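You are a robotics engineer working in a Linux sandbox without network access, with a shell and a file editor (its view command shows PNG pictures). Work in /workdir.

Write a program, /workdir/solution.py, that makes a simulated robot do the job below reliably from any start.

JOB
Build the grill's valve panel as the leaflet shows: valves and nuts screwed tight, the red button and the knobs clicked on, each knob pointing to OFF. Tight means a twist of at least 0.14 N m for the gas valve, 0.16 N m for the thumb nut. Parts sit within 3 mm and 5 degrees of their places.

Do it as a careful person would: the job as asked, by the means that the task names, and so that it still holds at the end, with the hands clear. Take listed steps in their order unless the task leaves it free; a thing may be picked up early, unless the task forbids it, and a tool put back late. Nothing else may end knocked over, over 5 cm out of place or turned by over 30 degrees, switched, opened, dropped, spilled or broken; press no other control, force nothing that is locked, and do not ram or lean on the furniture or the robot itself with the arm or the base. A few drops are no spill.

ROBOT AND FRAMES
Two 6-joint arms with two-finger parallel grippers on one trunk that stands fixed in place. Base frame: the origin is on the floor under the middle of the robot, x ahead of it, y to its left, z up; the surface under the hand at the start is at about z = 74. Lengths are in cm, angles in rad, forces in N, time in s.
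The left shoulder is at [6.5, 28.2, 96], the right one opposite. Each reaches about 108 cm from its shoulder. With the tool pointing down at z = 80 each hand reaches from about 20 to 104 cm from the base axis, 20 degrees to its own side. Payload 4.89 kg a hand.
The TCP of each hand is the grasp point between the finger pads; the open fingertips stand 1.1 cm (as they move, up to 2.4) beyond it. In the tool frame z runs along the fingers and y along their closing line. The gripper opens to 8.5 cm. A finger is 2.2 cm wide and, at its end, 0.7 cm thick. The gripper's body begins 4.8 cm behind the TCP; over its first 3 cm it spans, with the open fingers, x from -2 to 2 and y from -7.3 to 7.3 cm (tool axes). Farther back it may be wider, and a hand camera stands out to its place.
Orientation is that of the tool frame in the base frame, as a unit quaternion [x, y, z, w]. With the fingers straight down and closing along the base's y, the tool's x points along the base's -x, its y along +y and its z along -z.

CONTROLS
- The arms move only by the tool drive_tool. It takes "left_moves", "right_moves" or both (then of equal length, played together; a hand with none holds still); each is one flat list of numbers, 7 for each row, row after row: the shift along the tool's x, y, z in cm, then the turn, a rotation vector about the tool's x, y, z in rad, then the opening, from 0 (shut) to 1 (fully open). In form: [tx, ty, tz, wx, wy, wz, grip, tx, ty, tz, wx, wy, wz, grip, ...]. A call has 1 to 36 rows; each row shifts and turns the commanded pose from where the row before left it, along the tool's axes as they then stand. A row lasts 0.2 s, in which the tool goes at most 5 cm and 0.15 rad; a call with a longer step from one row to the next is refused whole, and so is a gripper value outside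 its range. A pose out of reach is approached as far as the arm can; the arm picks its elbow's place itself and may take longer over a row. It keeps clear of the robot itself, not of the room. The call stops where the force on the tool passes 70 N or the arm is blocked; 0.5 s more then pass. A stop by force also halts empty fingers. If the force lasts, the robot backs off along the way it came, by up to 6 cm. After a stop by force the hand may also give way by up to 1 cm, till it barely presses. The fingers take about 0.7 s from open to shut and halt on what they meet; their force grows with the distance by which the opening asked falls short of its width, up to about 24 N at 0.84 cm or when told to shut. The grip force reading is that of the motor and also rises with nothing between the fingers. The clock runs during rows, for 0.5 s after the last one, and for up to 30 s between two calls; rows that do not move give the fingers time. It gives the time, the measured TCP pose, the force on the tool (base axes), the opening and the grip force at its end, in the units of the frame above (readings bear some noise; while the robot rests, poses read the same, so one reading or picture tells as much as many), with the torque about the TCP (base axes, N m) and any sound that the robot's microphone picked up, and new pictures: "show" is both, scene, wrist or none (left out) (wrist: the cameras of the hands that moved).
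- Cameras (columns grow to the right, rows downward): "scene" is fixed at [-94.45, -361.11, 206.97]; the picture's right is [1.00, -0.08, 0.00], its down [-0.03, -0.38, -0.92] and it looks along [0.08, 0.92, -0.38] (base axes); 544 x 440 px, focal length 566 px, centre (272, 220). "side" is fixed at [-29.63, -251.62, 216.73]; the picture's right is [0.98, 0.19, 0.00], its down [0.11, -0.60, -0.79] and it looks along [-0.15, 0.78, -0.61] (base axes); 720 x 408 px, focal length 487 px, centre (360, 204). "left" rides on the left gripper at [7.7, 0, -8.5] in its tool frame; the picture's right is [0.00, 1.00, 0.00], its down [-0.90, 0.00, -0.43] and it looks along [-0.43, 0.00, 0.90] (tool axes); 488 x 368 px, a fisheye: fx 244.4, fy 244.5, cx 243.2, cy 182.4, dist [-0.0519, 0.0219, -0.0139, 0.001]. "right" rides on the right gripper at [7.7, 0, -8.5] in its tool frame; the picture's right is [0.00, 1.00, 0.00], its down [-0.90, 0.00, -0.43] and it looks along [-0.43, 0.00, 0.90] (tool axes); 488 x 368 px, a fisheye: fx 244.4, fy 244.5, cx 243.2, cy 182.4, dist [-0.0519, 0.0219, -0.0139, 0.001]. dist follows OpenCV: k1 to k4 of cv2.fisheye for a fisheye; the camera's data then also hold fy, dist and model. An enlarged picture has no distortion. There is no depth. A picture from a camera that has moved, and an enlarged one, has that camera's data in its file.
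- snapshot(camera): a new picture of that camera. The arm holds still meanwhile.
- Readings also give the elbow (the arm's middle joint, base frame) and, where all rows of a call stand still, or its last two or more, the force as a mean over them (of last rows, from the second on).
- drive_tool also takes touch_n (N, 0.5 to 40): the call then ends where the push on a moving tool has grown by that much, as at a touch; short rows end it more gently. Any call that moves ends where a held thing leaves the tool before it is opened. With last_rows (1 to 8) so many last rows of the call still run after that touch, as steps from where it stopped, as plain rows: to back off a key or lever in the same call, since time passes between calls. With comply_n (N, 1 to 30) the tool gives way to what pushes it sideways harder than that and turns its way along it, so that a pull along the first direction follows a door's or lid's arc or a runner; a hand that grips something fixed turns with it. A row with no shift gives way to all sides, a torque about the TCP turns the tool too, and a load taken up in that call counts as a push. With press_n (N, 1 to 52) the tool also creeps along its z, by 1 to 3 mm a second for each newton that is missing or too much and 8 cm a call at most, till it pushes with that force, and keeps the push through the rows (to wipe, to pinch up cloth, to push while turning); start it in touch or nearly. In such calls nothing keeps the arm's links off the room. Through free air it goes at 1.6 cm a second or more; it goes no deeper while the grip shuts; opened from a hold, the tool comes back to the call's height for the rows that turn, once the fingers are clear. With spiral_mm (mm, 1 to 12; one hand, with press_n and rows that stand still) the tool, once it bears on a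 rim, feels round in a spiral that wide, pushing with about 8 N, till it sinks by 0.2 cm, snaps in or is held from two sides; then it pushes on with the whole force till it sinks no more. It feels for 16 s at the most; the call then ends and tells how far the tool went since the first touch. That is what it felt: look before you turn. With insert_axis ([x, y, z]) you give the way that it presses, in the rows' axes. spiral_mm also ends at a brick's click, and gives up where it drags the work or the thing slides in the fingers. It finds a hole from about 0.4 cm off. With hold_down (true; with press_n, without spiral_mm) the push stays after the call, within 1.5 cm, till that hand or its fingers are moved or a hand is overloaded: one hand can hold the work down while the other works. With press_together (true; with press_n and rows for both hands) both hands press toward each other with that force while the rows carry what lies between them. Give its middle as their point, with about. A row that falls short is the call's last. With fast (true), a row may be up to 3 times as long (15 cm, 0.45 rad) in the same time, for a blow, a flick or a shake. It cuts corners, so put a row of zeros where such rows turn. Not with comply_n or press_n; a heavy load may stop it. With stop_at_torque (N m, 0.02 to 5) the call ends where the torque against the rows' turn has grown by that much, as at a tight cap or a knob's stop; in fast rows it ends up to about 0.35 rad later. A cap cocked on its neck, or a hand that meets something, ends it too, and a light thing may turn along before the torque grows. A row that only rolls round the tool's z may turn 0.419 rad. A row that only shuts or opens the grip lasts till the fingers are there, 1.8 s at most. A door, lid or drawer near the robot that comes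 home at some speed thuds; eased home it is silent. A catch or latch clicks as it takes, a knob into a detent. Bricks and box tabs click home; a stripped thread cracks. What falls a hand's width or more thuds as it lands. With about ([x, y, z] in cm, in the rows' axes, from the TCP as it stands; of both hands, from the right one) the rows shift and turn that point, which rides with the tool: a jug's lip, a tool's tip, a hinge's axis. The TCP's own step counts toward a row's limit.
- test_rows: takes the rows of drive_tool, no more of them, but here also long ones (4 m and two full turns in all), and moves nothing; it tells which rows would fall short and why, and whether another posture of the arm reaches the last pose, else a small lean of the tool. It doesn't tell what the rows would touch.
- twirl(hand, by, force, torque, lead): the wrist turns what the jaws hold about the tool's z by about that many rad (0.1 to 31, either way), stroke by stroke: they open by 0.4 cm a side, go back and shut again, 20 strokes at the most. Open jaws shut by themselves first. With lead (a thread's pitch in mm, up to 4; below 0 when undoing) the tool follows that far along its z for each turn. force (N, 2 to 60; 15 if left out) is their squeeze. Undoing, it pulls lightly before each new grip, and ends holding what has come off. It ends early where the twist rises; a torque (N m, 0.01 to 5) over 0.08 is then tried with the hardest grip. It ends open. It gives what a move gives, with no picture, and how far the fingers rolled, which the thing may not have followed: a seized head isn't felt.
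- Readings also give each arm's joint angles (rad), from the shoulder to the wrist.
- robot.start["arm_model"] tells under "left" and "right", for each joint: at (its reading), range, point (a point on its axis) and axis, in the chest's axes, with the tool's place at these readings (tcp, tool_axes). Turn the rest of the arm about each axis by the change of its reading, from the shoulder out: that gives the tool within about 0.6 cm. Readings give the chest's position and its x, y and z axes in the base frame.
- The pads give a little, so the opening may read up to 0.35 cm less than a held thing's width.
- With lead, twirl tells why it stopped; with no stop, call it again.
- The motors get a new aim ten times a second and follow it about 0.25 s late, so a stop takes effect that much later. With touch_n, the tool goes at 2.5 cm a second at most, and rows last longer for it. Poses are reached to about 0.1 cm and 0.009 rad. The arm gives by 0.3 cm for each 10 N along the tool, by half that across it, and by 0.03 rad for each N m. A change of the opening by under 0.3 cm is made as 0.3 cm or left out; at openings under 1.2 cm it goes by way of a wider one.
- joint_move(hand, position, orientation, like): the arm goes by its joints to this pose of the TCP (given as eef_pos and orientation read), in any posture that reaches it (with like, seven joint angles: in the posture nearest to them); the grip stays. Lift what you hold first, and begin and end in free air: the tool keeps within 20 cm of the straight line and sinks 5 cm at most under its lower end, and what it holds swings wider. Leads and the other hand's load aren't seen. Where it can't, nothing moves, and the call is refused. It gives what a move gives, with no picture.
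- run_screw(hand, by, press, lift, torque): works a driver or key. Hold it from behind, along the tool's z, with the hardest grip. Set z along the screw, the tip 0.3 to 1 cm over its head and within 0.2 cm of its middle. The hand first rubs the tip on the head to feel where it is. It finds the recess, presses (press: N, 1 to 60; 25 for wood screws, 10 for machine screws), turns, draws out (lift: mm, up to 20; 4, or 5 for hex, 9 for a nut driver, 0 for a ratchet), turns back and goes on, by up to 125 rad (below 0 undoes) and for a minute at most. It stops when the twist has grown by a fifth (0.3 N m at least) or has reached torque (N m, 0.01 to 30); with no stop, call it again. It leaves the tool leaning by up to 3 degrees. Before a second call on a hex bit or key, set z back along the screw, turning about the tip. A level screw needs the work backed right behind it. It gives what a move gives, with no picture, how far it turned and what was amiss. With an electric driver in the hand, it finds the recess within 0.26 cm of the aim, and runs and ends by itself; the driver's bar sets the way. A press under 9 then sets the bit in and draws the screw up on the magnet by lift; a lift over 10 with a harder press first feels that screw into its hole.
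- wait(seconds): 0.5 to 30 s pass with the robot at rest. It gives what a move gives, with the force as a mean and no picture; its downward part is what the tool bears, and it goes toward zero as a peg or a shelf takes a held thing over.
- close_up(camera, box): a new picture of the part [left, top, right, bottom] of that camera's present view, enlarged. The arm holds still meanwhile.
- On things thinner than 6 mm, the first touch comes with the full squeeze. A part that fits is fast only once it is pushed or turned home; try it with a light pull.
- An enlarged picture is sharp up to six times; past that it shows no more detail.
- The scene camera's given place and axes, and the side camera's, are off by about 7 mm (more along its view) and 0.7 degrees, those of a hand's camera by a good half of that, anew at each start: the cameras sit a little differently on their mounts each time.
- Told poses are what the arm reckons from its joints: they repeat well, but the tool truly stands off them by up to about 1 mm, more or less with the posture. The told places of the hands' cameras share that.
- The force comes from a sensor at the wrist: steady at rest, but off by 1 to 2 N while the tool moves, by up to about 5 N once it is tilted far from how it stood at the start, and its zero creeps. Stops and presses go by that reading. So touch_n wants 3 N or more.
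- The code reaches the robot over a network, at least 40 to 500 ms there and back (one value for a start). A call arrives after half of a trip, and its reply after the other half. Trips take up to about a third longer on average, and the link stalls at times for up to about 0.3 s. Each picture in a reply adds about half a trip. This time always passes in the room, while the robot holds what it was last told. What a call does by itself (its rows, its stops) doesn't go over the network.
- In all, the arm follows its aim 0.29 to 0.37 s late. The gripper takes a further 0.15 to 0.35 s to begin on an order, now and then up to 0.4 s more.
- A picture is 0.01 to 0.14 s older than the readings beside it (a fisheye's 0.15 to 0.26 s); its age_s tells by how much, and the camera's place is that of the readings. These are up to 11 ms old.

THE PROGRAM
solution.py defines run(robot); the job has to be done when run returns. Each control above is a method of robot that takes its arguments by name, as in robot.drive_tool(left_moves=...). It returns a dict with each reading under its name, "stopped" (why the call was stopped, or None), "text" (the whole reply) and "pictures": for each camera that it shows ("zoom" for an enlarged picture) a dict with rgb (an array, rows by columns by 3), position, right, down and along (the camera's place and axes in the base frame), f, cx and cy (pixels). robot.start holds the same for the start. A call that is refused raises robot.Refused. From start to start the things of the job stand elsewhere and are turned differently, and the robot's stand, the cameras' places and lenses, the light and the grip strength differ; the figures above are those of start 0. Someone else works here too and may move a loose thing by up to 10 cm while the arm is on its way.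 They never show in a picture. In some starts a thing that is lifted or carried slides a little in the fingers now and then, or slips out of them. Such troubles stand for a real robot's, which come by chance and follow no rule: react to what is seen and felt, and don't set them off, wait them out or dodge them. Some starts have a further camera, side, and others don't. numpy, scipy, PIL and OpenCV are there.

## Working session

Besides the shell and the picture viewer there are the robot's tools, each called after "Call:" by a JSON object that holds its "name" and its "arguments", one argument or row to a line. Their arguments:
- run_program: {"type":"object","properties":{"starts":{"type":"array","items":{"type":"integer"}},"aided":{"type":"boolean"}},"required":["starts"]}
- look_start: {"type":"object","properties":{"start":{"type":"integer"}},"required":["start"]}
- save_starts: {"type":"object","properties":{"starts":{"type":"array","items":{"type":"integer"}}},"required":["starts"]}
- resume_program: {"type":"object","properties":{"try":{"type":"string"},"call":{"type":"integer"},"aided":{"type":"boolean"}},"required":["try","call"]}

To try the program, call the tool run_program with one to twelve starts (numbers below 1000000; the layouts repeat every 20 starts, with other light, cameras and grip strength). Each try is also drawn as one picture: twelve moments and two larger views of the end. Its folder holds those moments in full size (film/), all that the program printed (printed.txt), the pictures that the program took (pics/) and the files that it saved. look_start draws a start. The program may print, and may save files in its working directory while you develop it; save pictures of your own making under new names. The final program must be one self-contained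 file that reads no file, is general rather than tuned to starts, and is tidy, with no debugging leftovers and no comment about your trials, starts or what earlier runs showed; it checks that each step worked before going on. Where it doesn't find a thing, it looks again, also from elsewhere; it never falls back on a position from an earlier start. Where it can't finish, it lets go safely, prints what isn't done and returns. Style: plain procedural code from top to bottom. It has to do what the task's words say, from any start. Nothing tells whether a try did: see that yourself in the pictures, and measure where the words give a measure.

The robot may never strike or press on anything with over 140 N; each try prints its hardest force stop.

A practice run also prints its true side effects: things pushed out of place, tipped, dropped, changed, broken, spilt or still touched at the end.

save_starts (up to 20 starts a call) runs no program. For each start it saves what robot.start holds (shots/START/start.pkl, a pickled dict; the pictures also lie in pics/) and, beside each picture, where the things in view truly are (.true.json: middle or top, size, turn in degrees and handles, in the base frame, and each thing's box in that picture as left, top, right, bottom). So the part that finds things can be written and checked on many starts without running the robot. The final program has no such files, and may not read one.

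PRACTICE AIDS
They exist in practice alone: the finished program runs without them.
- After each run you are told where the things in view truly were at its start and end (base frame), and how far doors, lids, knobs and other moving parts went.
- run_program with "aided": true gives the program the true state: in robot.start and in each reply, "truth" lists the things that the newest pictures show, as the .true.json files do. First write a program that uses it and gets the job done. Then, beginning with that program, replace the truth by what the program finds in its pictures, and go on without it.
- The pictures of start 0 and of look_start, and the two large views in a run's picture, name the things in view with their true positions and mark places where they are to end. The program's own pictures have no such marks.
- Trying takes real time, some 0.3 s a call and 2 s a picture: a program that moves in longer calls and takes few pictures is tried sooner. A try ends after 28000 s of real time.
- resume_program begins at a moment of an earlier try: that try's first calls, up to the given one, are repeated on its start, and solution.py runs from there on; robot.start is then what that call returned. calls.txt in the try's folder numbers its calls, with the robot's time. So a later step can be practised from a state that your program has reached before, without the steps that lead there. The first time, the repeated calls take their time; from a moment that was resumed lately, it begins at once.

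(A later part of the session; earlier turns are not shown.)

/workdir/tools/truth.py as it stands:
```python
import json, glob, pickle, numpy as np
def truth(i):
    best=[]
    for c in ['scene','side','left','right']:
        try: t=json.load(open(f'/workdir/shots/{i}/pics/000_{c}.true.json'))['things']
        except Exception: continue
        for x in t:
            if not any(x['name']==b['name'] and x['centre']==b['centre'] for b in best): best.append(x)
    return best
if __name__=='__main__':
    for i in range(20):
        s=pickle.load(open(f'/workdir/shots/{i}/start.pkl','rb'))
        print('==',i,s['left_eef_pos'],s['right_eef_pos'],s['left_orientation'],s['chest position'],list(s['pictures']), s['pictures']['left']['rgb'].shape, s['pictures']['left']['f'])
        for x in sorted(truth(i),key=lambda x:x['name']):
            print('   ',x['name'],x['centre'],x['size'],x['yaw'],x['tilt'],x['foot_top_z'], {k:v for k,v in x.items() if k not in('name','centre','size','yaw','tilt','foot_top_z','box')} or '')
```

```bash
cd /workdir; cat > tools/layouts.py <<'E'
import sys; sys.path.insert(0,'/workdir/tools')
from truth import truth
import numpy as np, cv2
col={'gas manifold':(128,128,128),'fascia plate':(0,128,0),'gas valve':(0,170,220),'sealing washer':(0,0,255),'thumb nut':(200,0,200),'control knob':(0,0,0),'spark button':(0,0,255),'leaflet':(255,128,0),'peg board':(60,120,180)}
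S=3.2
tiles=[]
for i in range(20):
    im=np.full((int(75*S),int(125*S),3),255,np.uint8)
    for x in truth(i):
        c=x['centre']; a=np.radians(x['yaw']); sx,sy=x['size'][:2]
        if x['tilt']==90: sx=4.8
        R=np.array([[np.cos(a),-np.sin(a)],[np.sin(a),np.cos(a)]])
        P=np.array([[sx,sy],[sx,-sy],[-sx,-sy],[-sx,sy]])/2@R.T+c[:2]
        px=np.stack([(70-P[:,1])*S,(92-P[:,0])*S],1)
        cv2.polylines(im,[np.round(px*16).astype(np.int32)],True,col.get(x['name'],(200,200,0)),1,cv2.LINE_AA,4)
    cv2.putText(im,str(i),(5,15),0,0.5,(0,0,0))
    cv2.rectangle(im,(0,0),(im.shape[1]-1,im.shape[0]-1),(0,0,0))
    tiles.append(im)
cv2.imwrite('view/layouts.png',np.vstack([np.hstack(tiles[r*4:r*4+4]) for r in range(5)]))
E
python3 tools/layouts.py; cut -c1-30 view/truth.txt | grep -v == | sed 's/\[.*//' | sort | uniq -c; grep -E "manifold|fascia|leaflet|peg" view/truth.txt | sort -s -k1,1 | awk '{print}' | cut -c1-90
```

```text
     60     control knob 
     20     fascia plate 
     20     gas manifold 
     60     gas valve 
     18     leaflet 
     19     peg board 
     60     sealing washer 
     20     spark button 
     40     thumb nut 
      2     wire trivet 
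    fascia plate [39.2, -5.2, 74.8] [30.6, 5.8, 1.7] -87.0 0 [74.0, 75.7] 
    fascia plate [37.1, 13.0, 74.8] [30.6, 5.8, 1.7] -93.0 0 [74.0, 75.7] 
    fascia plate [32.1, 1.2, 74.8] [30.6, 5.8, 1.7] -87.0 0 [74.0, 75.7] 
    fascia plate [31.2, 15.2, 74.8] [30.6, 5.8, 1.7] 85.0 0 [74.0, 75.7] 
    fascia plate [32.9, 3.0, 74.8] [30.6, 5.8, 1.7] -92.0 0 [74.0, 75.7] 
    fascia plate [38.7, 6.4, 74.8] [30.6, 5.8, 1.7] -80.0 0 [74.0, 75.7] 
    fascia plate [31.4, 6.5, 74.8] [30.6, 5.8, 1.7] 99.0 0 [74.0, 75.7] 
    fascia plate [25.2, 7.3, 74.8] [30.6, 5.8, 1.7] -94.0 0 [74.0, 75.7] 
    fascia plate [40.3, -0.1, 74.8] [30.6, 5.8, 1.7] -90.0 0 [74.0, 75.7] 
    fascia plate [30.9, 2.2, 74.8] [30.6, 5.8, 1.7] -83.0 0 [74.0, 75.7] 
    fascia plate [29.7, -8.0, 74.8] [30.6, 5.8, 1.7] -84.0 0 [74.0, 75.7] 
    fascia plate [49.1, 6.1, 74.8] [30.6, 5.8, 1.7] -90.0 0 [74.0, 75.7] 
    fascia plate [46.3, 8.3, 74.8] [30.6, 5.8, 1.7] -86.0 0 [74.0, 75.7] 
    fascia plate [41.1, 3.1, 74.8] [30.6, 5.8, 1.7] -94.0 0 [74.0, 75.7] 
    fascia plate [41.0, -8.7, 74.8] [30.6, 5.8, 1.7] -95.0 0 [74.0, 75.7] 
    fascia plate [32.7, -19.0, 74.8] [30.6, 5.8, 1.7] 96.0 0 [74.0, 75.7] 
    fascia plate [49.6, -9.7, 74.8] [30.6, 5.8, 1.7] -93.0 0 [74.0, 75.7] 
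    fascia plate [41.2, 0.3, 74.8] [30.6, 5.8, 1.7] -98.0 0 [74.0, 75.7] 
    fascia plate [40.2, -11.0, 74.8] [30.6, 5.8, 1.7] -82.0 0 [74.0, 75.7] 
    fascia plate [44.3, -11.7, 74.8] [30.6, 5.8, 1.7] -93.0 0 [74.0, 75.7] 
    gas manifold [52.8, -5.6, 78.7] [29.0, 10.4, 9.3] 99.0 0 [74.0, 83.3] 
    gas manifold [55.4, -1.7, 78.7] [29.0, 10.4, 9.3] 98.0 0 [74.0, 83.3] 
    gas manifold [51.7, -2.2, 78.7] [29.0, 10.4, 9.3] -97.0 0 [74.0, 83.3] 
    gas manifold [45.0, 9.1, 78.7] [29.0, 10.4, 9.3] -98.0 0 [74.0, 83.3] 
    gas manifold [52.3, -4.1, 78.7] [29.0, 10.4, 9.3] -79.0 0 [74.0, 83.3] 
    gas manifold [56.2, 4.3, 78.7] [29.0, 10.4, 9.3] -76.0 0 [74.0, 83.3] 
    gas manifold [46.2, 4.4, 78.7] [29.0, 10.4, 9.3] -100.0 0 [74.0, 83.3] 
    gas manifold [48.0, -1.2, 78.7] [29.0, 10.4, 9.3] -86.0 0 [74.0, 83.3] 
    gas manifold [56.7, 0.1, 78.7] [29.0, 10.4, 9.3] 100.0 0 [74.0, 83.3] 
    gas manifold [50.4, -11.3, 78.7] [29.0, 10.4, 9.3] 106.0 0 [74.0, 83.3] 
    gas manifold [41.8, -2.4, 78.7] [29.0, 10.4, 9.3] -86.0 0 [74.0, 83.3] 
    gas manifold [61.3, 5.0, 78.7] [29.0, 10.4, 9.3] -99.0 0 [74.0, 83.3] 
    gas manifold [63.0, 10.0, 78.7] [29.0, 10.4, 9.3] -90.0 0 [74.0, 83.3] 
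    gas manifold [58.1, -1.8, 78.7] [29.0, 10.4, 9.3] -90.0 0 [74.0, 83.3] 
    gas manifold [57.7, -10.8, 78.7] [29.0, 10.4, 9.3] -84.0 0 [74.0, 83.3] 
    gas manifold [48.0, -10.0, 78.7] [29.0, 10.4, 9.3] -90.0 0 [74.0, 83.3] 
    gas manifold [60.6, -10.2, 78.7] [29.0, 10.4, 9.3] -89.0 0 [74.0, 83.3] 
    gas manifold [54.5, 2.2, 78.7] [29.0, 10.4, 9.3] 87.0 0 [74.0, 83.3] 
    gas manifold [53.1, -8.7, 78.7] [29.0, 10.4, 9.3] -92.0 0 [74.0, 83.3] 
    gas manifold [58.7, -9.7, 78.7] [29.0, 10.4, 9.3] -83.0 0 [74.0, 83.3] 
    leaflet [79.2, -5.2, 87.3] [42.0, 19.3, 26.5] -85.0 0 [74.0, 100.5] 
    leaflet [80.1, 10.5, 87.3] [42.0, 19.3, 26.5] -89.0 0 [74.0, 100.5] 
    leaflet [70.5, 2.3, 87.3] [42.0, 19.3, 26.5] -92.0 0 [74.0, 100.5] 
    leaflet [74.0, 3.1, 87.3] [42.0, 19.3, 26.5] -83.0 0 [74.0, 100.5] 
    leaflet [81.1, 7.8, 87.3] [42.0, 19.3, 26.5] -93.0 0 [74.0, 100.5] 
    leaflet [70.0, 5.1, 87.3] [42.0, 19.3, 26.5] -83.0 0 [74.0, 100.5] 
    leaflet [70.1, -2.1, 87.3] [42.0, 19.3, 26.5] -81.0 0 [74.0, 100.5] 
    leaflet [84.2, -2.7, 87.3] [42.0, 19.3, 26.5] -90.0 0 [74.0, 100.5] 
    leaflet [75.8, -5.2, 87.3] [42.0, 19.3, 26.5] -87.0 0 [74.0, 100.5] 
    leaflet [69.2, -3.1, 87.3] [42.0, 19.3, 26.5] -88.0 0 [74.0, 100.5] 
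    leaflet [87.1, 15.0, 87.3] [42.0, 19.3, 26.5] -95.0 0 [74.0, 100.5] 
    leaflet [84.6, 2.0, 87.3] [42.0, 19.3, 26.5] -88.0 0 [74.0, 100.5] 
    leaflet [80.6, -6.0, 87.3] [42.0, 19.3, 26.5] -92.0 0 [74.0, 100.5] 
    leaflet [73.9, -9.5, 87.3] [42.0, 19.3, 26.5] -91.0 0 [74.0, 100.5] 
    leaflet [88.5, -4.8, 87.3] [42.0, 19.3, 26.5] -99.0 0 [74.0, 100.5] 
    leaflet [76.6, 4.6, 87.3] [42.0, 19.3, 26.5] -85.0 0 [74.0, 100.5] 
    leaflet [78.7, -2.0, 87.3] [42.0, 19.3, 26.5] -99.0 0 [74.0, 100.5] 
    leaflet [81.8, -6.3, 87.3] [42.0, 19.3, 26.5] -92.0 0 [74.0, 100.5] 
    peg board [54.0, 16.0, 75.3] [5.0, 17.0, 2.6] -82.0 0 [74.0, 76.6] 
    peg board [57.2, 20.3, 75.3] [5.0, 17.0, 2.6] -102.0 0 [74.0, 76.6] 
    peg board [46.4, 26.2, 75.3] [5.0, 17.0, 2.6] -89.0 0 [74.0, 76.6] 
    peg board [48.2, 32.3, 75.3] [5.0, 17.0, 2.6] -83.0 0 [74.0, 76.6] 
    peg board [46.5, 16.5, 75.3] [5.0, 17.0, 2.6] -90.0 0 [74.0, 76.6] 
    peg board [41.5, 26.5, 75.3] [5.0, 17.0, 2.6] -90.0 0 [74.0, 76.6] 
    peg board [46.7, 19.5, 75.3] [5.0, 17.0, 2.6] -88.0 0 [74.0, 76.6] 
    peg board [57.3, 25.6, 75.3] [5.0, 17.0, 2.6] -87.0 0 [74.0, 76.6] 
    peg board [49.0, 11.6, 75.3] [5.0, 17.0, 2.6] -115.0 0 [74.0, 76.6] 
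    peg board [40.1, 21.0, 75.3] [5.0, 17.0, 2.6] -102.0 0 [74.0, 76.6] 
    peg board [65.3, 28.0, 75.3] [5.0, 17.0, 2.6] -85.0 0 [74.0, 76.6] 
    peg board [52.1, 28.8, 75.3] [5.0, 17.0, 2.6] -90.0 0 [74.0, 76.6] 
    peg board [59.7, 22.4, 75.3] [5.0, 17.0, 2.6] -80.0 0 [74.0, 76.6] 
    peg board [48.5, 11.1, 75.3] [5.0, 17.0, 2.6] -90.0 0 [74.0, 76.6] 
    peg board [49.5, 12.1, 75.3] [5.0, 17.0, 2.6] -97.0 0 [74.0, 76.6] 
    peg board [65.3, 13.6, 75.3] [5.0, 17.0, 2.6] -82.0 0 [74.0, 76.6] 
    peg board [51.6, 22.2, 75.3] [5.0, 17.0, 2.6] -93.0 0 [74.0, 76.6] 
    peg board [40.1, 11.0, 75.3] [5.0, 17.0, 2.6] -95.0 0 [74.0, 76.6] 
    peg board [55.7, 12.4, 75.3] [5.0, 17.0, 2.6] -74.0 0 [74.0, 76.6] 
```

View /workdir/view/layouts.png

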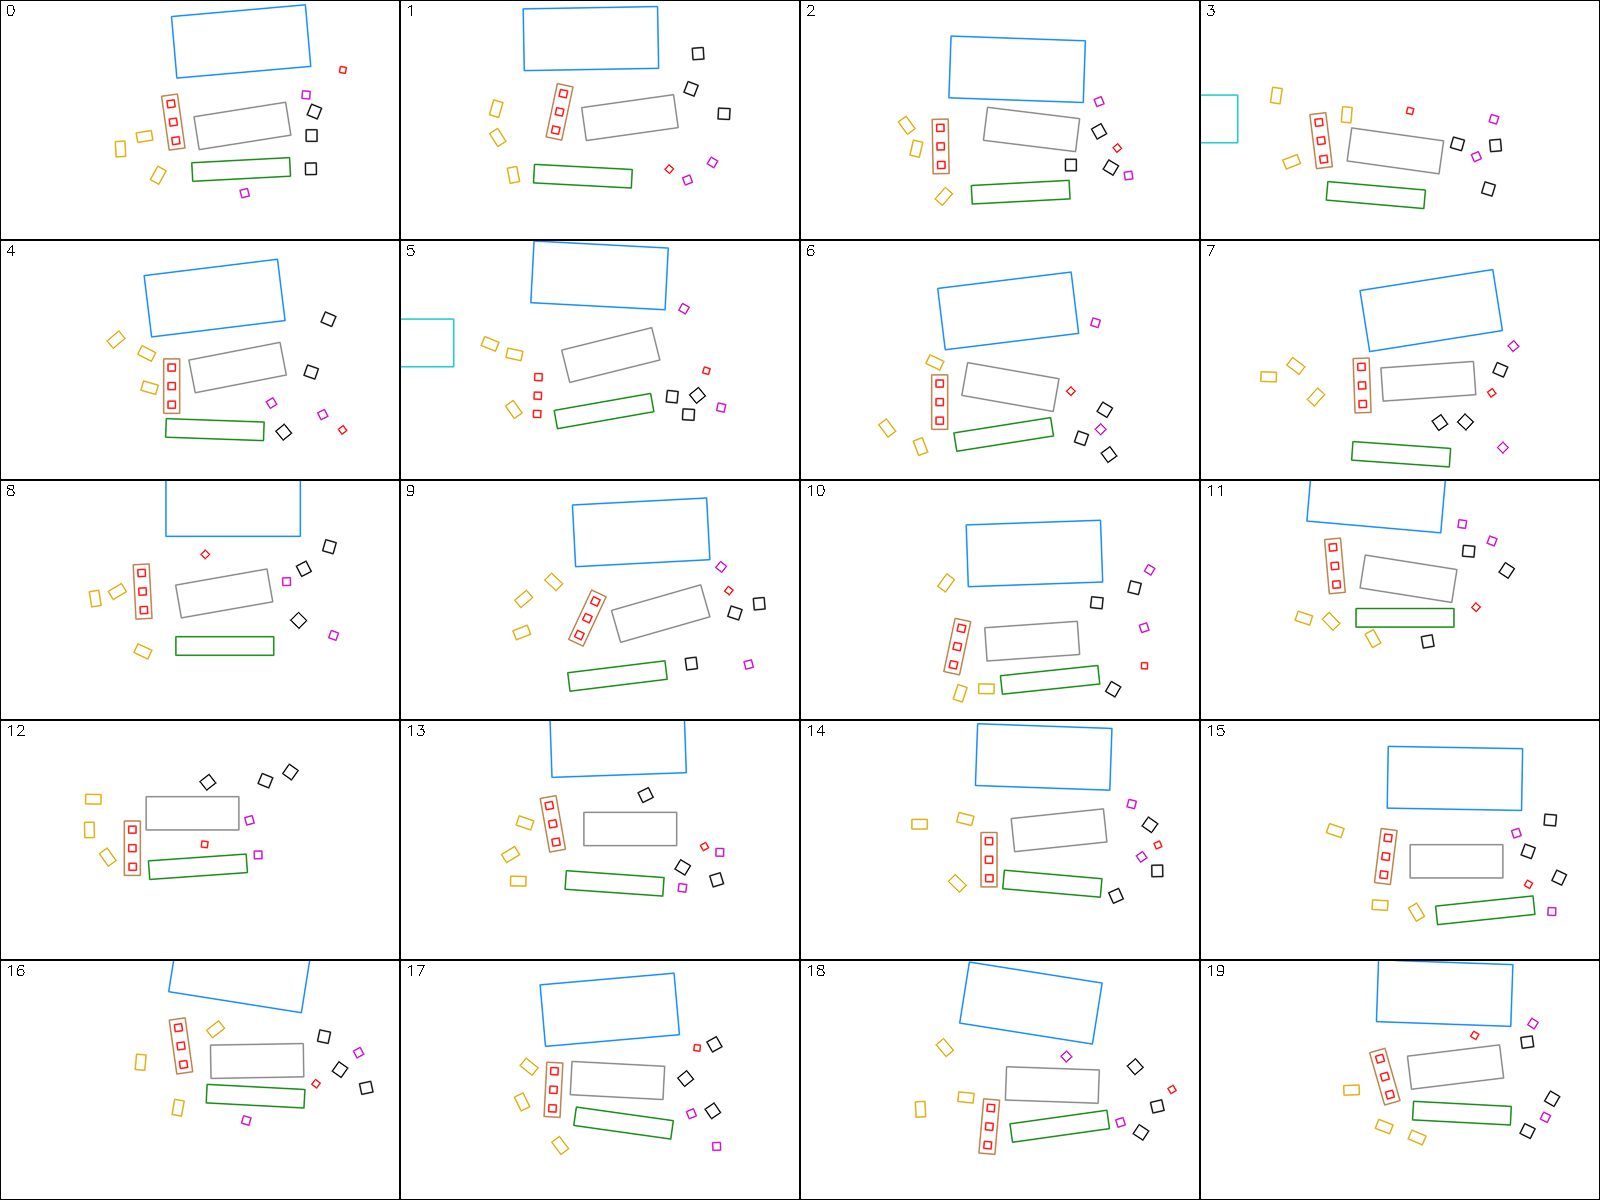

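```bash
cd /workdir; cat > solution.py <<'E'
import numpy as np, cv2, pickle
from scipy.spatial.transform import Rotation as Rot
DOWN=np.diag([-1.,1,-1])
def run(robot):
    st={'r':robot.start}
    def pose(h):
        r=st['r']; return np.array(r[h+'_eef_pos']),Rot.from_quat(r[h+'_orientation']).as_matrix()
    def move(h,p,R,g=1,**kw):
        p0,R0=pose(h)
        w=Rot.from_matrix(R0.T@R).as_rotvec(); d=np.array(p)-p0
        n=int(max(1,np.ceil(np.linalg.norm(d)/4),np.ceil(np.linalg.norm(w)/0.14)))
        rows=[];Rc=R0
        for i in range(n):
            rows+=list(Rc.T@d/n)+list(w/n)+[g]; Rc=Rc@Rot.from_rotvec(w/n).as_matrix()
        st['r']=robot.drive_tool(**{h+'_moves':[float(x) for x in rows]},**kw)
        print(st['r']['text']); print('want',p)
    def save(n,p):
        cv2.imwrite(n+'.png',p['rgb'][...,::-1]); pickle.dump(p,open(n+'.pkl','wb')); print(n,{k:(v.shape if k=='rgb' else v) for k,v in p.items()})
    move('left',[45,35,108],DOWN)
    R=Rot.from_euler('y',-25,degrees=True).as_matrix()@DOWN
    move('right',[55,-5,108],R)
    r=robot.snapshot(camera='right'); print(r.keys(), r['text']); save('a0',r['pictures']['right'])
    k=0
    for box in [[60,0,430,280],[100,20,250,130],[240,20,390,130],[100,110,250,220],[240,110,390,220],[100,200,250,310],[240,200,390,310]]:
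        r=robot.close_up(camera='right',box=box); k+=1; print(r['text']); save('a%d'%k,r['pictures']['zoom'])
E
```

```text
(no output)
```

Call:
{"name": "run_program", "arguments": {
  "starts": [0]
}}

```text
start 0: the program ran to its end; ended at 11 s after 10 calls; force stops 0; side effects: none; picture: runs/002_start0/film.png
truly, at the start (base frame, cm): gas manifold middle [52.8, -5.6, 78.7], turned 99.0 degrees; sealing washer middle [48.2, 15.2, 76.2], turned -82.0 degrees; sealing washer middle [54.0, 16.0, 76.2], turned -82.0 degrees; sealing washer middle [59.7, 16.7, 76.2], turned -82.0 degrees; fascia plate middle [39.2, -5.2, 74.8], turned -87.0 degrees; gas valve middle [49.5, 25.0, 75.3], turned 99.0 degrees; gas valve middle [45.6, 32.5, 75.3], turned 3.0 degrees; gas valve middle [37.4, 20.7, 75.3], turned 151.0 degrees; thumb nut middle [62.5, -25.5, 74.7], turned 86.0 degrees; thumb nut middle [31.8, -6.3, 74.7], turned -76.0 degrees; control knob middle [57.3, -28.1, 75.2], turned -22.0 degrees; control knob middle [49.8, -27.2, 75.2], turned -180.0 degrees; control knob middle [39.4, -27.0, 75.2], turned 1.0 degrees; spark button middle [70.3, -37.0, 74.9], turned -9.0 degrees; leaflet middle [79.2, -5.2, 87.3], turned -85.0 degrees; peg board middle [54.0, 16.0, 75.3], turned -82.0 degrees
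truly, at the end (base frame, cm): gas manifold middle [52.8, -5.6, 78.7], turned 99.0 degrees; sealing washer middle [48.2, 15.2, 76.2], turned -82.0 degrees; sealing washer middle [54.0, 16.0, 76.2], turned -82.0 degrees; sealing washer middle [59.7, 16.7, 76.2], turned -82.0 degrees; fascia plate middle [39.2, -5.2, 74.8], turned -87.0 degrees; gas valve middle [49.5, 25.0, 75.3], turned 99.0 degrees; gas valve middle [45.6, 32.5, 75.3], turned 3.0 degrees; gas valve middle [37.4, 20.7, 75.3], turned 151.0 degrees; thumb nut middle [62.5, -25.5, 74.7], turned 86.0 degrees; thumb nut middle [31.8, -6.3, 74.7], turned -76.0 degrees; control knob middle [57.3, -28.1, 75.2], turned -22.0 degrees; control knob middle [49.8, -27.2, 75.2], turned -180.0 degrees; control knob middle [39.4, -27.0, 75.2], turned 1.0 degrees; spark button middle [70.3, -37.0, 74.9], turned -9.0 degrees; leaflet middle [79.2, -5.2, 87.3], turned -85.0 degrees; blueberry dish middle [41.0, 54.8, 76.6], turned -90.0 degrees
keys(['stopped', 'text', 'taken', 'pictures']) taken
a0 {'position': array([ 44.53,  -4.98, 112.43]), 'right': array([0.0037, 1.    , 0.0023]), 'down': array([ 0.6378, -0.0041,  0.7702]), 'along': array([ 0.7702, -0.0014, -0.6378]), 'f': 244.4, 'cx': 243.2, 'cy': 182.4, 'fy': 244.5, 'dist': array([-0.0519,  0.0219, -0.0139,  0.001 ]), 'model': 'fisheye', 'age_s': 0.179, 'rgb': (368, 488, 3)}
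0.55 times; it has an f, cx and cy of its own
a1 {'position': array([ 44.53,  -4.98, 112.43]), 'right': array([0.0036, 1.    , 0.0023]), 'down': array([ 0.6379, -0.0042,  0.7701]), 'along': array([ 0.7701, -0.0013, -0.6379]), 'f': 135.2, 'cx': 197.8, 'cy': 289.8, 'age_s': 0.192, 'rgb': (488, 488, 3)}
2.22 times; it has an f, cx and cy of its own
a2 {'position': array([ 44.54,  -4.98, 112.43]), 'right': array([0.0036, 1.    , 0.0023]), 'down': array([ 0.638 , -0.0041,  0.7701]), 'along': array([ 0.7701, -0.0013, -0.638 ]), 'f': 542.1, 'cx': 469.6, 'cy': 569.4, 'age_s': 0.204, 'rgb': (488, 488, 3)}
2.18 times; it has an f, cx and cy of its own
a3 {'position': array([ 44.54,  -4.98, 112.43]), 'right': array([0.0037, 1.    , 0.0023]), 'down': array([ 0.638 , -0.0041,  0.7701]), 'along': array([ 0.7701, -0.0013, -0.638 ]), 'f': 533.5, 'cx': 8.1, 'cy': 567.4, 'age_s': 0.177, 'rgb': (488, 488, 3)}
2.71 times; it has an f, cx and cy of its own
a4 {'position': array([ 44.54,  -4.98, 112.43]), 'right': array([0.0037, 1.    , 0.0023]), 'down': array([ 0.638 , -0.0042,  0.7701]), 'along': array([ 0.7701, -0.0013, -0.638 ]), 'f': 663.0, 'cx': 468.6, 'cy': 302.7, 'age_s': 0.19, 'rgb': (488, 488, 3)}
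2.68 times; it has an f, cx and cy of its own
a5 {'position': array([ 44.53,  -4.98, 112.43]), 'right': array([0.0037, 1.    , 0.0023]), 'down': array([ 0.638 , -0.0042,  0.7701]), 'along': array([ 0.7701, -0.0013, -0.638 ]), 'f': 655.1, 'cx': 8.6, 'cy': 302.5, 'age_s': 0.173, 'rgb': (488, 488, 3)}
2.46 times; it has an f, cx and cy of its own
a6 {'position': array([ 44.54,  -4.98, 112.43]), 'right': array([0.0036, 1.    , 0.0023]), 'down': array([ 0.638 , -0.0041,  0.7701]), 'along': array([ 0.7701, -0.0013, -0.638 ]), 'f': 601.0, 'cx': 469.0, 'cy': 13.2, 'age_s': 0.199, 'rgb': (488, 488, 3)}
2.43 times; it has an f, cx and cy of its own
a7 {'position': array([ 44.53,  -4.98, 112.43]), 'right': array([0.0036, 1.    , 0.0023]), 'down': array([ 0.638 , -0.0041,  0.7701]), 'along': array([ 0.7701, -0.0013, -0.638 ]), 'f': 593.2, 'cx': 8.5, 'cy': 14.1, 'age_s': 0.178, 'rgb': (488, 488, 3)}
```

```bash
cd /workdir; ls -R runs | head -60; cat runs/002_start0/calls.txt; head -60 runs/002_start0/printed.txt; python3 -c "
import cv2,numpy as np
d='runs/002_start0/'
import glob
L=[cv2.imread(f)[::-1,::-1] for f in [d+'a%d.png'%k for k in range(1,8)]]
cv2.imwrite('view/a.png',np.vstack([np.hstack([L[6],L[5],L[0]]),np.hstack([L[4],L[3],L[0]*0]),np.hstack([L[2],L[1],L[0]*0])]))
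"
```

```text
runs:
002_start0

runs/002_start0:
a0.pkl
a0.png
a1.pkl
a1.png
a2.pkl
a2.png
a3.pkl
a3.png
a4.pkl
a4.png
a5.pkl
a5.png
a6.pkl
a6.png
a7.pkl
a7.png
calls.txt
film
film.png
pics
printed.txt
solution.py

runs/002_start0/film:
00_0s.png
01_0s.png
02_0s.png
03_5s.png
04_5s.png
05_5s.png
06_5s.png
07_5s.png
08_5s.png
09_11s.png
10_11s.png
11_11s.png

runs/002_start0/pics:
000_left.json
000_left.png
000_right.json
000_right.png
000_scene.json
000_scene.png
000_side.json
000_side.png
003_right.json
003_right.png
004_zoom.json
004_zoom.png
006_zoom.json
006_zoom.png
007_zoom.json
007_zoom.png
008_zoom.json
008_zoom.png
1 1.7 s drive_tool
2 4.0 s drive_tool
3 4.5 s snapshot
4 5.3 s close_up
5 6.1 s close_up
6 6.8 s close_up
7 7.6 s close_up
8 8.4 s close_up
9 9.2 s close_up
10 10.0 s close_up
t: 1.7
left_eef_pos: [44.92, 35.02, 107.98]
left_orientation: [-0.001, 1.0, -0.001, 0.001]
left_force: [0.4, 0.7, 0.0]
left_torque: [-0.07, 0.06, 0.01]
left_grip_width: 8.51
left_grip_force: 0.1
left_joint angles: [-0.169, -0.281, 0.0, 1.97, 1.691, 1.569, -0.168]
left_elbow: [-5.51, 39.3, 136.81]
right_eef_pos: [61.71, -24.61, 102.01]
right_orientation: [0.0, 1.0, 0.0, 0.0]
right_force: [-0.3, -0.1, -0.1]
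right_torque: [0.02, -0.07, -0.01]
right_grip_width: 8.51
right_grip_force: 0.1
right_joint angles: [0.072, 0.22, 0.0, 1.642, 1.862, 1.571, 0.072]
right_elbow: [15.21, -40.6, 137.48]
left joints allow a turn about the tool's z of: [2.793, -3.142]
chest position: [-0.01, 0.0, 96.02]
chest axes: [[1.0, 0.0001, 0.0], [-0.0001, 1.0, 0.0], [0.0, 0.0, 1.0]]
want [45, 35, 108]
t: 4.0
left_eef_pos: [44.95, 34.99, 107.99]
left_orientation: [0.0, 1.0, 0.0, -0.001]
left_force: [0.8, 0.3, -0.3]
left_torque: [-0.03, 0.11, 0.0]
left_grip_width: 8.51
left_grip_force: 0.1
left_joint angles: [-0.168, -0.278, 0.0, 1.967, 1.688, 1.571, -0.166]
left_elbow: [-5.38, 39.4, 136.9]
right_eef_pos: [55.01, -4.95, 108.01]
right_orientation: [0.003, 0.977, -0.001, 0.215]
right_force: [-0.5, 0.1, -0.7]
right_torque: [-0.01, -0.1, -0.04]
right_grip_width: 8.51
right_grip_force: 0.2
right_joint angles: [0.511, 0.127, 0.0, 1.751, 2.262, 1.78, 0.475]
right_elbow: [10.41, -38.69, 138.19]
right joints allow a turn about the tool's z of: [2.443, -3.491]
chest position: [-0.01, 0.0, 96.02]
chest axes: [[1.0, 0.0, 0.0], [0.0, 1.0, 0.0], [0.0, 0.0, 1.0]]
want [55, -5, 108]
dict_keys(['stopped', 'text', 'taken', 'pictures']) taken
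a0 {'position': array([ 44.53,  -4.98, 112.43]), 'right': array([0.0037, 1.    , 0.0023]), 'down': array([ 0.6378, -0.0041,  0.7702]), 'along': array([ 0.7702, -0.0014, -0.6378]), 'f': 244.4, 'cx': 243.2, 'cy': 182.4, 'fy': 244.5, 'dist': array([-0.0519,  0.0219, -0.0139,  0.001 ]), 'model': 'fisheye', 'age_s': 0.179, 'rgb': (368, 488, 3)}
0.55 times; it has an f, cx and cy of its own
a1 {'position': array([ 44.53,  -4.98, 112.43]), 'right': array([0.0036, 1.    , 0.0023]), 'down': array([ 0.6379, -0.0042,  0.7701]), 'along': array([ 0.7701, -0.0013, -0.6379]), 'f': 135.2, 'cx': 197.8, 'cy': 289.8, 'age_s': 0.192, 'rgb': (488, 488, 3)}
2.22 times; it has an f, cx and cy of its own
a2 {'position': array([ 44.54,  -4.98, 112.43]), 'right': array([0.0036, 1.    , 0.0023]), 'down': array([ 0.638 , -0.0041,  0.7701]), 'along': array([ 0.7701, -0.0013, -0.638 ]), 'f': 542.1, 'cx': 469.6, 'cy': 569.4, 'age_s': 0.204, 'rgb': (488, 488, 3)}
2.18 times; it has an f, cx and cy of its own
a3 {'position': array([ 44.54,  -4.98, 112.43]), 'right': array([0.0037, 1.    , 0.0023]), 'down': array([ 0.638 , -0.0041,  0.7701]), 'along': array([ 0.7701, -0.0013, -0.638 ]), 'f': 533.5, 'cx': 8.1, 'cy': 567.4, 'age_s': 0.177, 'rgb': (488, 488, 3)}
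2.71 times; it has an f, cx and cy of its own
a4 {'position': array([ 44.54,  -4.98, 112.43]), 'right': array([0.0037, 1.    , 0.0023]), 'down': array([ 0.638 , -0.0042,  0.7701]), 'along': array([ 0.7701, -0.0013, -0.638 ]), 'f': 663.0, 'cx': 468.6, 'cy': 302.7, 'age_s': 0.19, 'rgb': (488, 488, 3)}
2.68 times; it has an f, cx and cy of its own
a5 {'position': array([ 44.53,  -4.98, 112.43]), 'right': array([0.0037, 1.    , 0.0023]), 'down': array([ 0.638 , -0.0042,  0.7701]), 'along': array([ 0.7701, -0.0013, -0.638 ]), 'f': 655.1, 'cx': 8.6, 'cy': 302.5, 'age_s': 0.173, 'rgb': (488, 488, 3)}
2.46 times; it has an f, cx and cy of its own
a6 {'position': array([ 44.54,  -4.98, 112.43]), 'right': array([0.0036, 1.    , 0.0023]), 'down': array([ 0.638 , -0.0041,  0.7701]), 'along': array([ 0.7701, -0.0013, -0.638 ]), 'f': 601.0, 'cx': 469.0, 'cy': 13.2, 'age_s': 0.199, 'rgb': (488, 488, 3)}
2.43 times; it has an f, cx and cy of its own
a7 {'position': array([ 44.53,  -4.98, 112.43]), 'right': array([0.0036, 1.    , 0.0023]), 'down': array([ 0.638 , -0.0041,  0.7701]), 'along': array([ 0.7701, -0.0013, -0.638 ]), 'f': 593.2, 'cx': 8.5, 'cy': 14.1, 'age_s': 0.178, 'rgb': (488, 488, 3)}
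```

View /workdir/view/a.png

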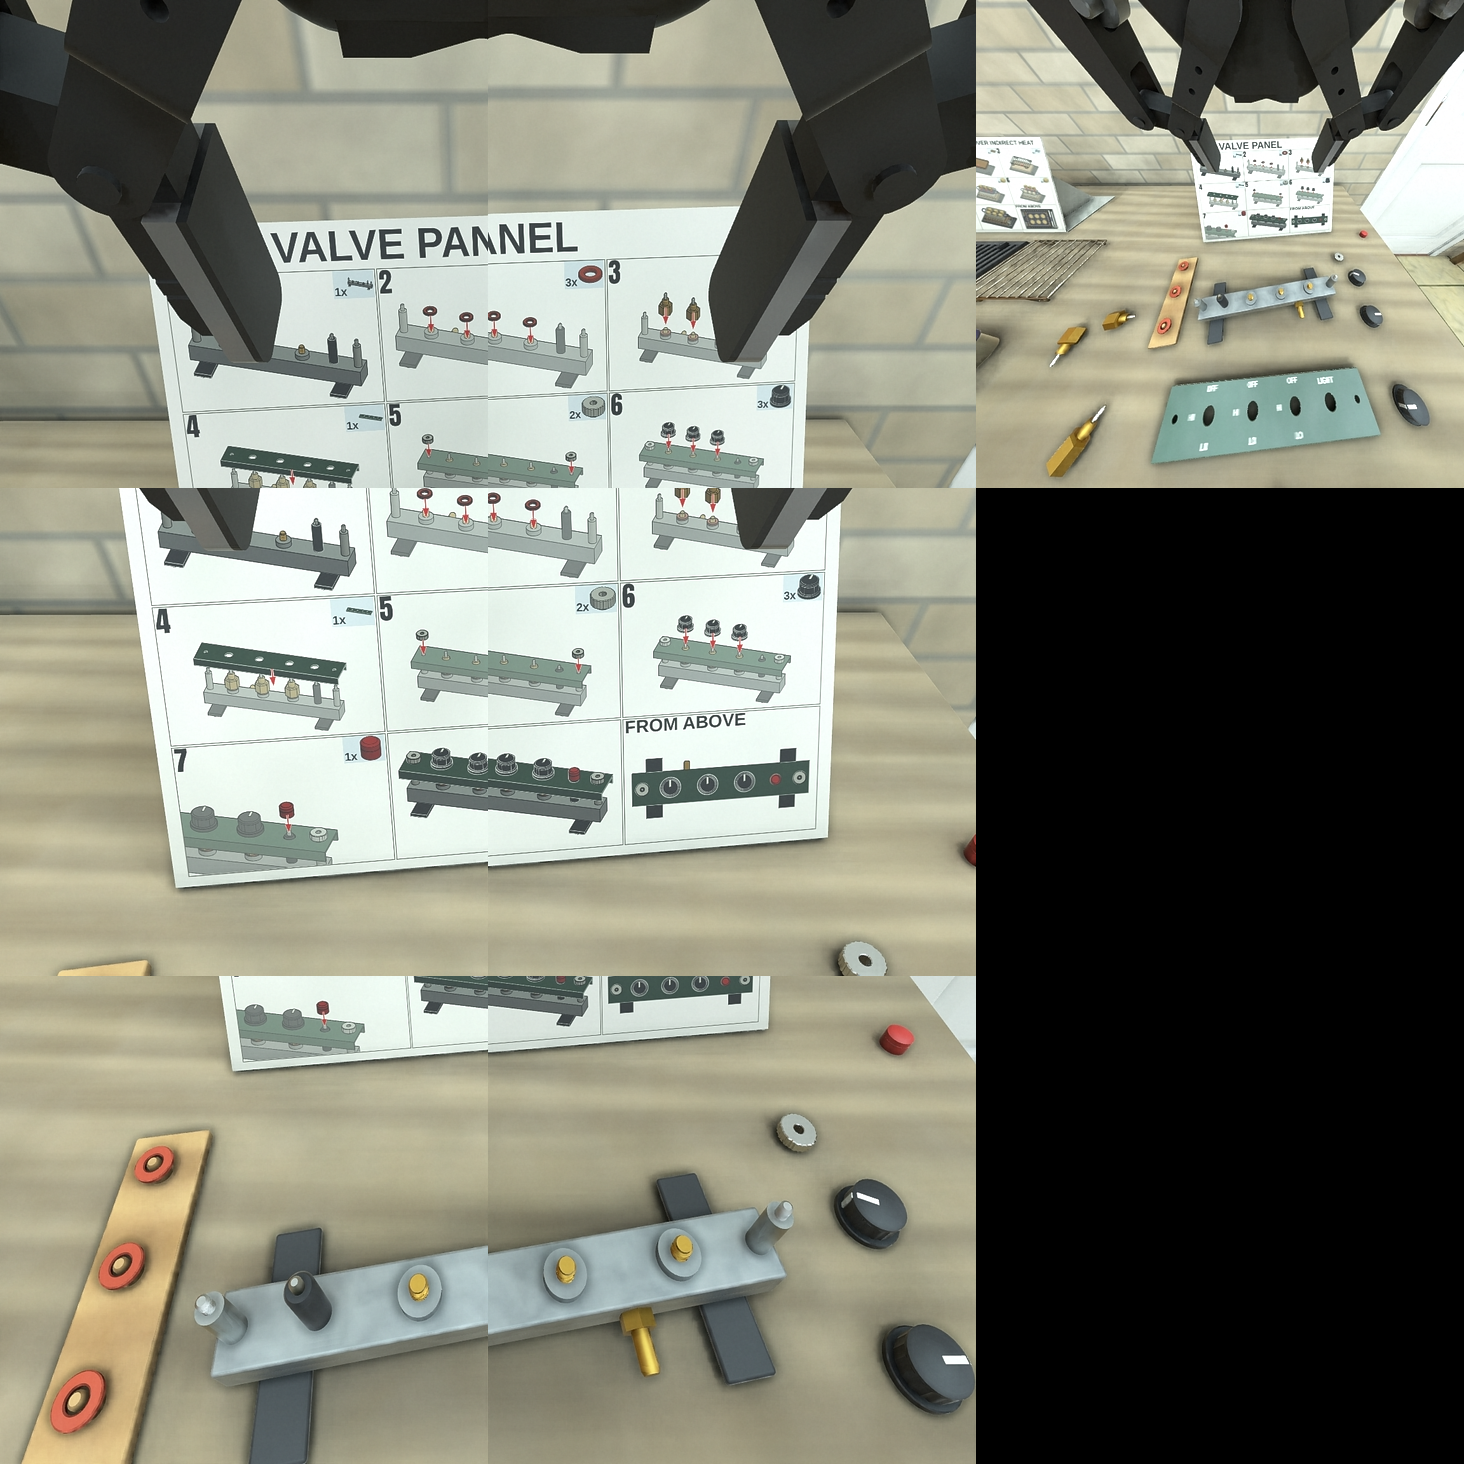

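```bash
cd /workdir; cat > tools/explib.py <<'E'
import numpy as np, cv2, pickle
from scipy.spatial.transform import Rotation as Rot
DOWN=np.diag([-1.,1,-1])
def rz(a): return Rot.from_euler('z',a,degrees=True).as_matrix()
def ry(a): return Rot.from_euler('y',a,degrees=True).as_matrix()
def rx(a): return Rot.from_euler('x',a,degrees=True).as_matrix()
S={}
def init(robot):
    S['robot']=robot; S['r']=robot.start; S['g']={h:robot.start[h+'_grip_width']/8.51 for h in('left','right')}
def pose(h):
    r=S['r']; return np.array(r[h+'_eef_pos']),Rot.from_quat(r[h+'_orientation']).as_matrix()
def brief(h,r=None):
    r=r or S['r']
    known=('t','left_','right_','chest','left joints','right joints')
    extra=[l for l in r['text'].split('\n') if not l.startswith(('t:','left_','right_','chest','left joints','right joints'))]
    print('  t',r['t'],h,r[h+'_eef_pos'],r[h+'_orientation'],'F',r[h+'_force'],'T',r[h+'_torque'],'w',r[h+'_grip_width'],'gf',r[h+'_grip_force'],'stop',r['stopped'],extra)
def move(h,p,R=None,g=None,step=4,hold=0,**kw):
    p0,R0=pose(h)
    if R is None: R=R0
    if g is not None: S['g'][h]=g
    g=min(1,S['g'][h])
    w=Rot.from_matrix(R0.T@R).as_rotvec(); d=np.array(p)-p0
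    n=int(max(1,np.ceil(np.linalg.norm(d)/step),np.ceil(np.linalg.norm(w)/0.14)))
    rows=[];Rc=R0
    for i in range(n):
        rows+=list(Rc.T@d/n)+list(w/n)+[g]; Rc=Rc@Rot.from_rotvec(w/n).as_matrix()
    rows+=[0,0,0,0,0,0,g]*hold
    S['r']=S['robot'].drive_tool(**{h+'_moves':[float(x) for x in rows]},**kw)
    print('move',np.round(p,2),kw); brief(h)
    return S['r']
def save(n,p):
    cv2.imwrite(n+'.png',p['rgb'][...,::-1]); pickle.dump(p,open(n+'.pkl','wb'))
CAM=np.array([7.7,0,-8.5])
def campix(h,X):
    p,R=pose(h); q=R.T@(np.array(X)-p)-CAM
    c=np.array([q[1],q@[-.903,0,-.43],q@[-.43,0,.903]])
    th=np.arctan2(np.hypot(c[0],c[1]),c[2]); k=[-0.0519,0.0219,-0.0139,0.001]
    td=th*(1+k[0]*th**2+k[1]*th**4+k[2]*th**6+k[3]*th**8)
    return np.array([243.2,182.4])+244.4*td*c[:2]/max(1e-9,np.hypot(c[0],c[1])),np.linalg.norm(c)
def zoom(h,X,size,name):
    u,d=campix(h,X); s=244.4*size/d/2
    box=[int(max(0,u[0]-s)),int(max(0,u[1]-s)),int(min(488,u[0]+s)),int(min(368,u[1]+s))]
    r=S['robot'].close_up(camera=h,box=box); save(name,r['pictures']['zoom']); print(name,box,r['text'])
    return r['pictures']['zoom']
def snap(h,name):
    r=S['robot'].snapshot(camera=h); save(name,r['pictures'][h]); return r['pictures'][h]
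E
cat > tools/mk.sh <<'E'
#!/bin/bash
# usage: mk.sh  (body on stdin)
cat /workdir/tools/explib.py - > /workdir/solution.py
E
chmod +x tools/mk.sh
cat > tools/mont.py <<'E'
import sys,cv2,numpy as np,glob
def mont(files,out,cols=3,flip=True,size=488):
    L=[]
    for f in files:
        im=cv2.imread(f)
        if flip: im=im[::-1,::-1]
        s=size/max(im.shape[:2]); im=cv2.resize(im,None,fx=s,fy=s,interpolation=cv2.INTER_AREA if s<1 else cv2.INTER_CUBIC)
        t=np.zeros((size,size,3),np.uint8); t[:im.shape[0],:im.shape[1]]=im[:size,:size]
        cv2.putText(t,'/'.join(f.split('/')[-2:])[:-4],(3,14),0,0.45,(255,0,255),1)
        L.append(t)
    while len(L)%cols: L.append(L[0]*0)
    cv2.imwrite(out,np.vstack([np.hstack(L[i:i+cols]) for i in range(0,len(L),cols)]))
if __name__=='__main__':
    import argparse
    a=argparse.ArgumentParser(); a.add_argument('files',nargs='+'); a.add_argument('-c',type=int,default=3); a.add_argument('-s',type=int,default=488); a.add_argument('-n',action='store_true'); a.add_argument('-o',default='/workdir/view/a.png')
    a=a.parse_args(); mont(a.files,a.o,a.c,not a.n,a.s)
E
tools/mk.sh <<'E'
def run(robot):
    init(robot)
    move('left',[45,42,108],DOWN)
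    move('right',[57,-5,112],ry(-40)@DOWN,hold=2)
    k=0
    for z,x in [(94,80),(86,75),(78,71.5)]:
        for y in [8,-5,-18]:
            zoom('right',[x-0.087*(y+5),y,z],15,'l%d'%k); k+=1
    # side view of manifold
    move('right',[44,-6,90],ry(-40)@DOWN,hold=2)
    snap('right','m0')
    a=np.radians(99); u=np.array([np.cos(a),np.sin(a),0])
    for i,s in enumerate([13,8.5,3,-2.5,-8,-13]):
        zoom('right',np.array([52.8,-5.6,80])+s*u,8,'m%d'%(i+1))
    move('right',[40,-27,90],DOWN,hold=2)
    zoom('right',[39.4,-27,75],6,'k0')
    move('right',[50,-27,84],ry(-35)@DOWN,hold=2)
    zoom('right',[49.8,-27.2,75],6,'k1')
    zoom('right',[62.5,-25.5,74.7],6,'k2')
    move('right',[67,-37,84],ry(-35)@DOWN,hold=2)
    zoom('right',[70.3,-37,75],6,'k3')
    move('right',[50,-37,104],DOWN,hold=2)
    move('left',[52,25,86],DOWN,hold=2)
    zoom('left',[49.5,25,75.3],7,'v0')
    zoom('left',[45.6,32.5,75.3],7,'v1')
    move('left',[45,30,83],ry(-35)@DOWN,hold=2)
    zoom('left',[49.5,25,75.3],7,'v2')
    zoom('left',[45.6,32.5,75.3],7,'v3')
    zoom('left',[48.2,15.2,75.3],7,'v4')
    move('left',[45,30,93],DOWN)
    move('left',[40,0,93],DOWN,hold=2)
    zoom('left',[39.2,-5.2,75.3],33,'p0')
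    zoom('left',[38.7,5.2,75.3],11,'p1')
    zoom('left',[39.7,-15.2,75.3],11,'p2')
E
```

```text
(no output)
```

Call:
{"name": "run_program", "arguments": {
  "starts": [0]
}}

```text
start 0: the program ran to its end; ended at 52 s after 39 calls; force stops 0; side effects: none; picture: runs/003_start0/film.png
truly, at the start (base frame, cm): gas manifold middle [52.8, -5.6, 78.7], turned 99.0 degrees; sealing washer middle [48.2, 15.2, 76.2], turned -82.0 degrees; sealing washer middle [54.0, 16.0, 76.2], turned -82.0 degrees; sealing washer middle [59.7, 16.7, 76.2], turned -82.0 degrees; fascia plate middle [39.2, -5.2, 74.8], turned -87.0 degrees; gas valve middle [49.5, 25.0, 75.3], turned 99.0 degrees; gas valve middle [45.6, 32.5, 75.3], turned 3.0 degrees; gas valve middle [37.4, 20.7, 75.3], turned 151.0 degrees; thumb nut middle [62.5, -25.5, 74.7], turned 86.0 degrees; thumb nut middle [31.8, -6.3, 74.7], turned -76.0 degrees; control knob middle [57.3, -28.1, 75.2], turned -22.0 degrees; control knob middle [49.8, -27.2, 75.2], turned -180.0 degrees; control knob middle [39.4, -27.0, 75.2], turned 1.0 degrees; spark button middle [70.3, -37.0, 74.9], turned -9.0 degrees; leaflet middle [79.2, -5.2, 87.3], turned -85.0 degrees; peg board middle [54.0, 16.0, 75.3], turned -82.0 degrees
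truly, at the end (base frame, cm): gas manifold middle [52.8, -5.6, 78.7], turned 99.0 degrees; sealing washer middle [48.2, 15.2, 76.2], turned -82.0 degrees; sealing washer middle [54.0, 16.0, 76.2], turned -82.0 degrees; sealing washer middle [59.7, 16.7, 76.2], turned -82.0 degrees; fascia plate middle [39.2, -5.2, 74.8], turned -87.0 degrees; gas valve middle [49.5, 25.0, 75.3], turned 99.0 degrees; gas valve middle [45.6, 32.5, 75.3], turned 3.0 degrees; gas valve middle [37.4, 20.7, 75.3], turned 151.0 degrees; thumb nut middle [62.5, -25.5, 74.7], turned 86.0 degrees; thumb nut middle [31.8, -6.3, 74.7], turned -76.0 degrees; control knob middle [57.3, -28.1, 75.2], turned -22.0 degrees; control knob middle [49.8, -27.2, 75.2], turned -180.0 degrees; control knob middle [39.4, -27.0, 75.2], turned 1.0 degrees; spark button middle [70.3, -37.0, 74.9], turned -9.0 degrees; peg board middle [54.0, 16.0, 75.3], turned -82.0 degrees; leaflet middle [79.2, -5.2, 87.3], turned -85.0 degrees
3, -0.08] w 8.51 gf 0.0 stop None []
m1 [336, 113, 414, 191] 3.96 times; it has an f, cx and cy of its own
m2 [293, 113, 375, 195] 4.70 times; it has an f, cx and cy of its own
m3 [235, 115, 320, 200] 5.37 times; it has an f, cx and cy of its own
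m4 [179, 121, 262, 203] 5.60 times; it has an f, cx and cy of its own
m5 [130, 128, 207, 205] 5.44 times; it has an f, cx and cy of its own
m6 [95, 136, 165, 206] 5.14 times; it has an f, cx and cy of its own
move [ 40 -27  90] {}
  t 23.1 right [40.03, -26.98, 90.06] [-0.002, 1.0, 0.001, 0.001] F [0.0, -0.2, -0.1] T [0.01, -0.02, -0.02] w 8.51 gf 0.0 stop None []
k0 [212, 114, 272, 174] 7.45 times; it has an f, cx and cy of its own
move [ 50 -27  84] {}
  t 26.3 right [50.04, -27.08, 83.98] [0.0, 0.954, -0.001, 0.301] F [-0.4, 0.5, -0.9] T [-0.06, -0.13, -0.09] w 8.51 gf 0.1 stop None []
k1 [195, 64, 287, 156] 4.60 times; it has an f, cx and cy of its own
k2 [230, 167, 285, 222] 7.45 times; it has an f, cx and cy of its own
move [ 67 -37  84] {}
  t 30.4 right [66.97, -37.0, 84.02] [0.0, 0.954, -0.001, 0.301] F [-1.0, 0.3, -0.8] T [-0.03, -0.17, -0.08] w 8.51 gf 0.0 stop None []
k3 [203, 104, 282, 183] 5.87 times; it has an f, cx and cy of its own
move [ 50 -37 104] {}
  t 34.2 right [49.93, -36.98, 104.02] [0.0, 1.0, 0.0, 0.002] F [0.0, -0.1, -0.2] T [0.02, 0.0, -0.02] w 8.51 gf 0.1 stop None []
move [52 25 86] {}
  t 37.4 left [52.02, 25.03, 86.07] [0.0, 1.0, 0.0, -0.001] F [0.4, 0.7, -0.4] T [-0.1, 0.07, 0.02] w 8.51 gf 0.1 stop None []
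v0 [199, 95, 285, 181] 5.31 times; it has an f, cx and cy of its own
v1 [292, 54, 375, 136] 4.05 times; it has an f, cx and cy of its own
move [45 30 83] {}
  t 41.5 left [45.01, 30.0, 83.0] [0.0, 0.953, 0.001, 0.302] F [0.1, -0.4, -1.4] T [0.05, -0.09, 0.02] w 8.51 gf 0.0 stop None []
v2 [135, 122, 223, 211] 4.88 times; it has an f, cx and cy of its own
v3 [227, 79, 336, 187] 3.94 times; it has an f, cx and cy of its own
v4 [38, 124, 112, 198] 3.24 times; it has an f, cx and cy of its own
move [45 30 93] {}
  t 46.0 left [44.98, 30.03, 93.07] [0.0, 1.0, -0.001, 0.0] F [0.6, -0.1, -1.3] T [0.02, 0.09, 0.0] w 8.51 gf 0.0 stop None []
move [40  0 93] {}
  t 49.2 left [40.02, -0.03, 92.9] [0.0, 1.0, 0.0, -0.001] F [0.2, -0.2, -1.3] T [0.03, 0.04, 0.01] w 8.51 gf 0.0 stop None []
p0 [50, 0, 343, 284] 0.72 times; it has an f, cx and cy of its own
p1 [241, 84, 339, 182] 4.36 times; it has an f, cx and cy of its own
p2 [76, 102, 162, 188] 3.67 times; it has an f, cx and cy of its own
```

```bash
cd /workdir; d=runs/003_start0; python3 tools/mont.py $d/l?.png; python3 tools/mont.py $d/m[1-6].png -o view/b.png;  python3 tools/mont.py $d/k?.png $d/v?.png $d/p?.png -c 4 -s 400 -o view/c.png
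```

```text
(no output)
```

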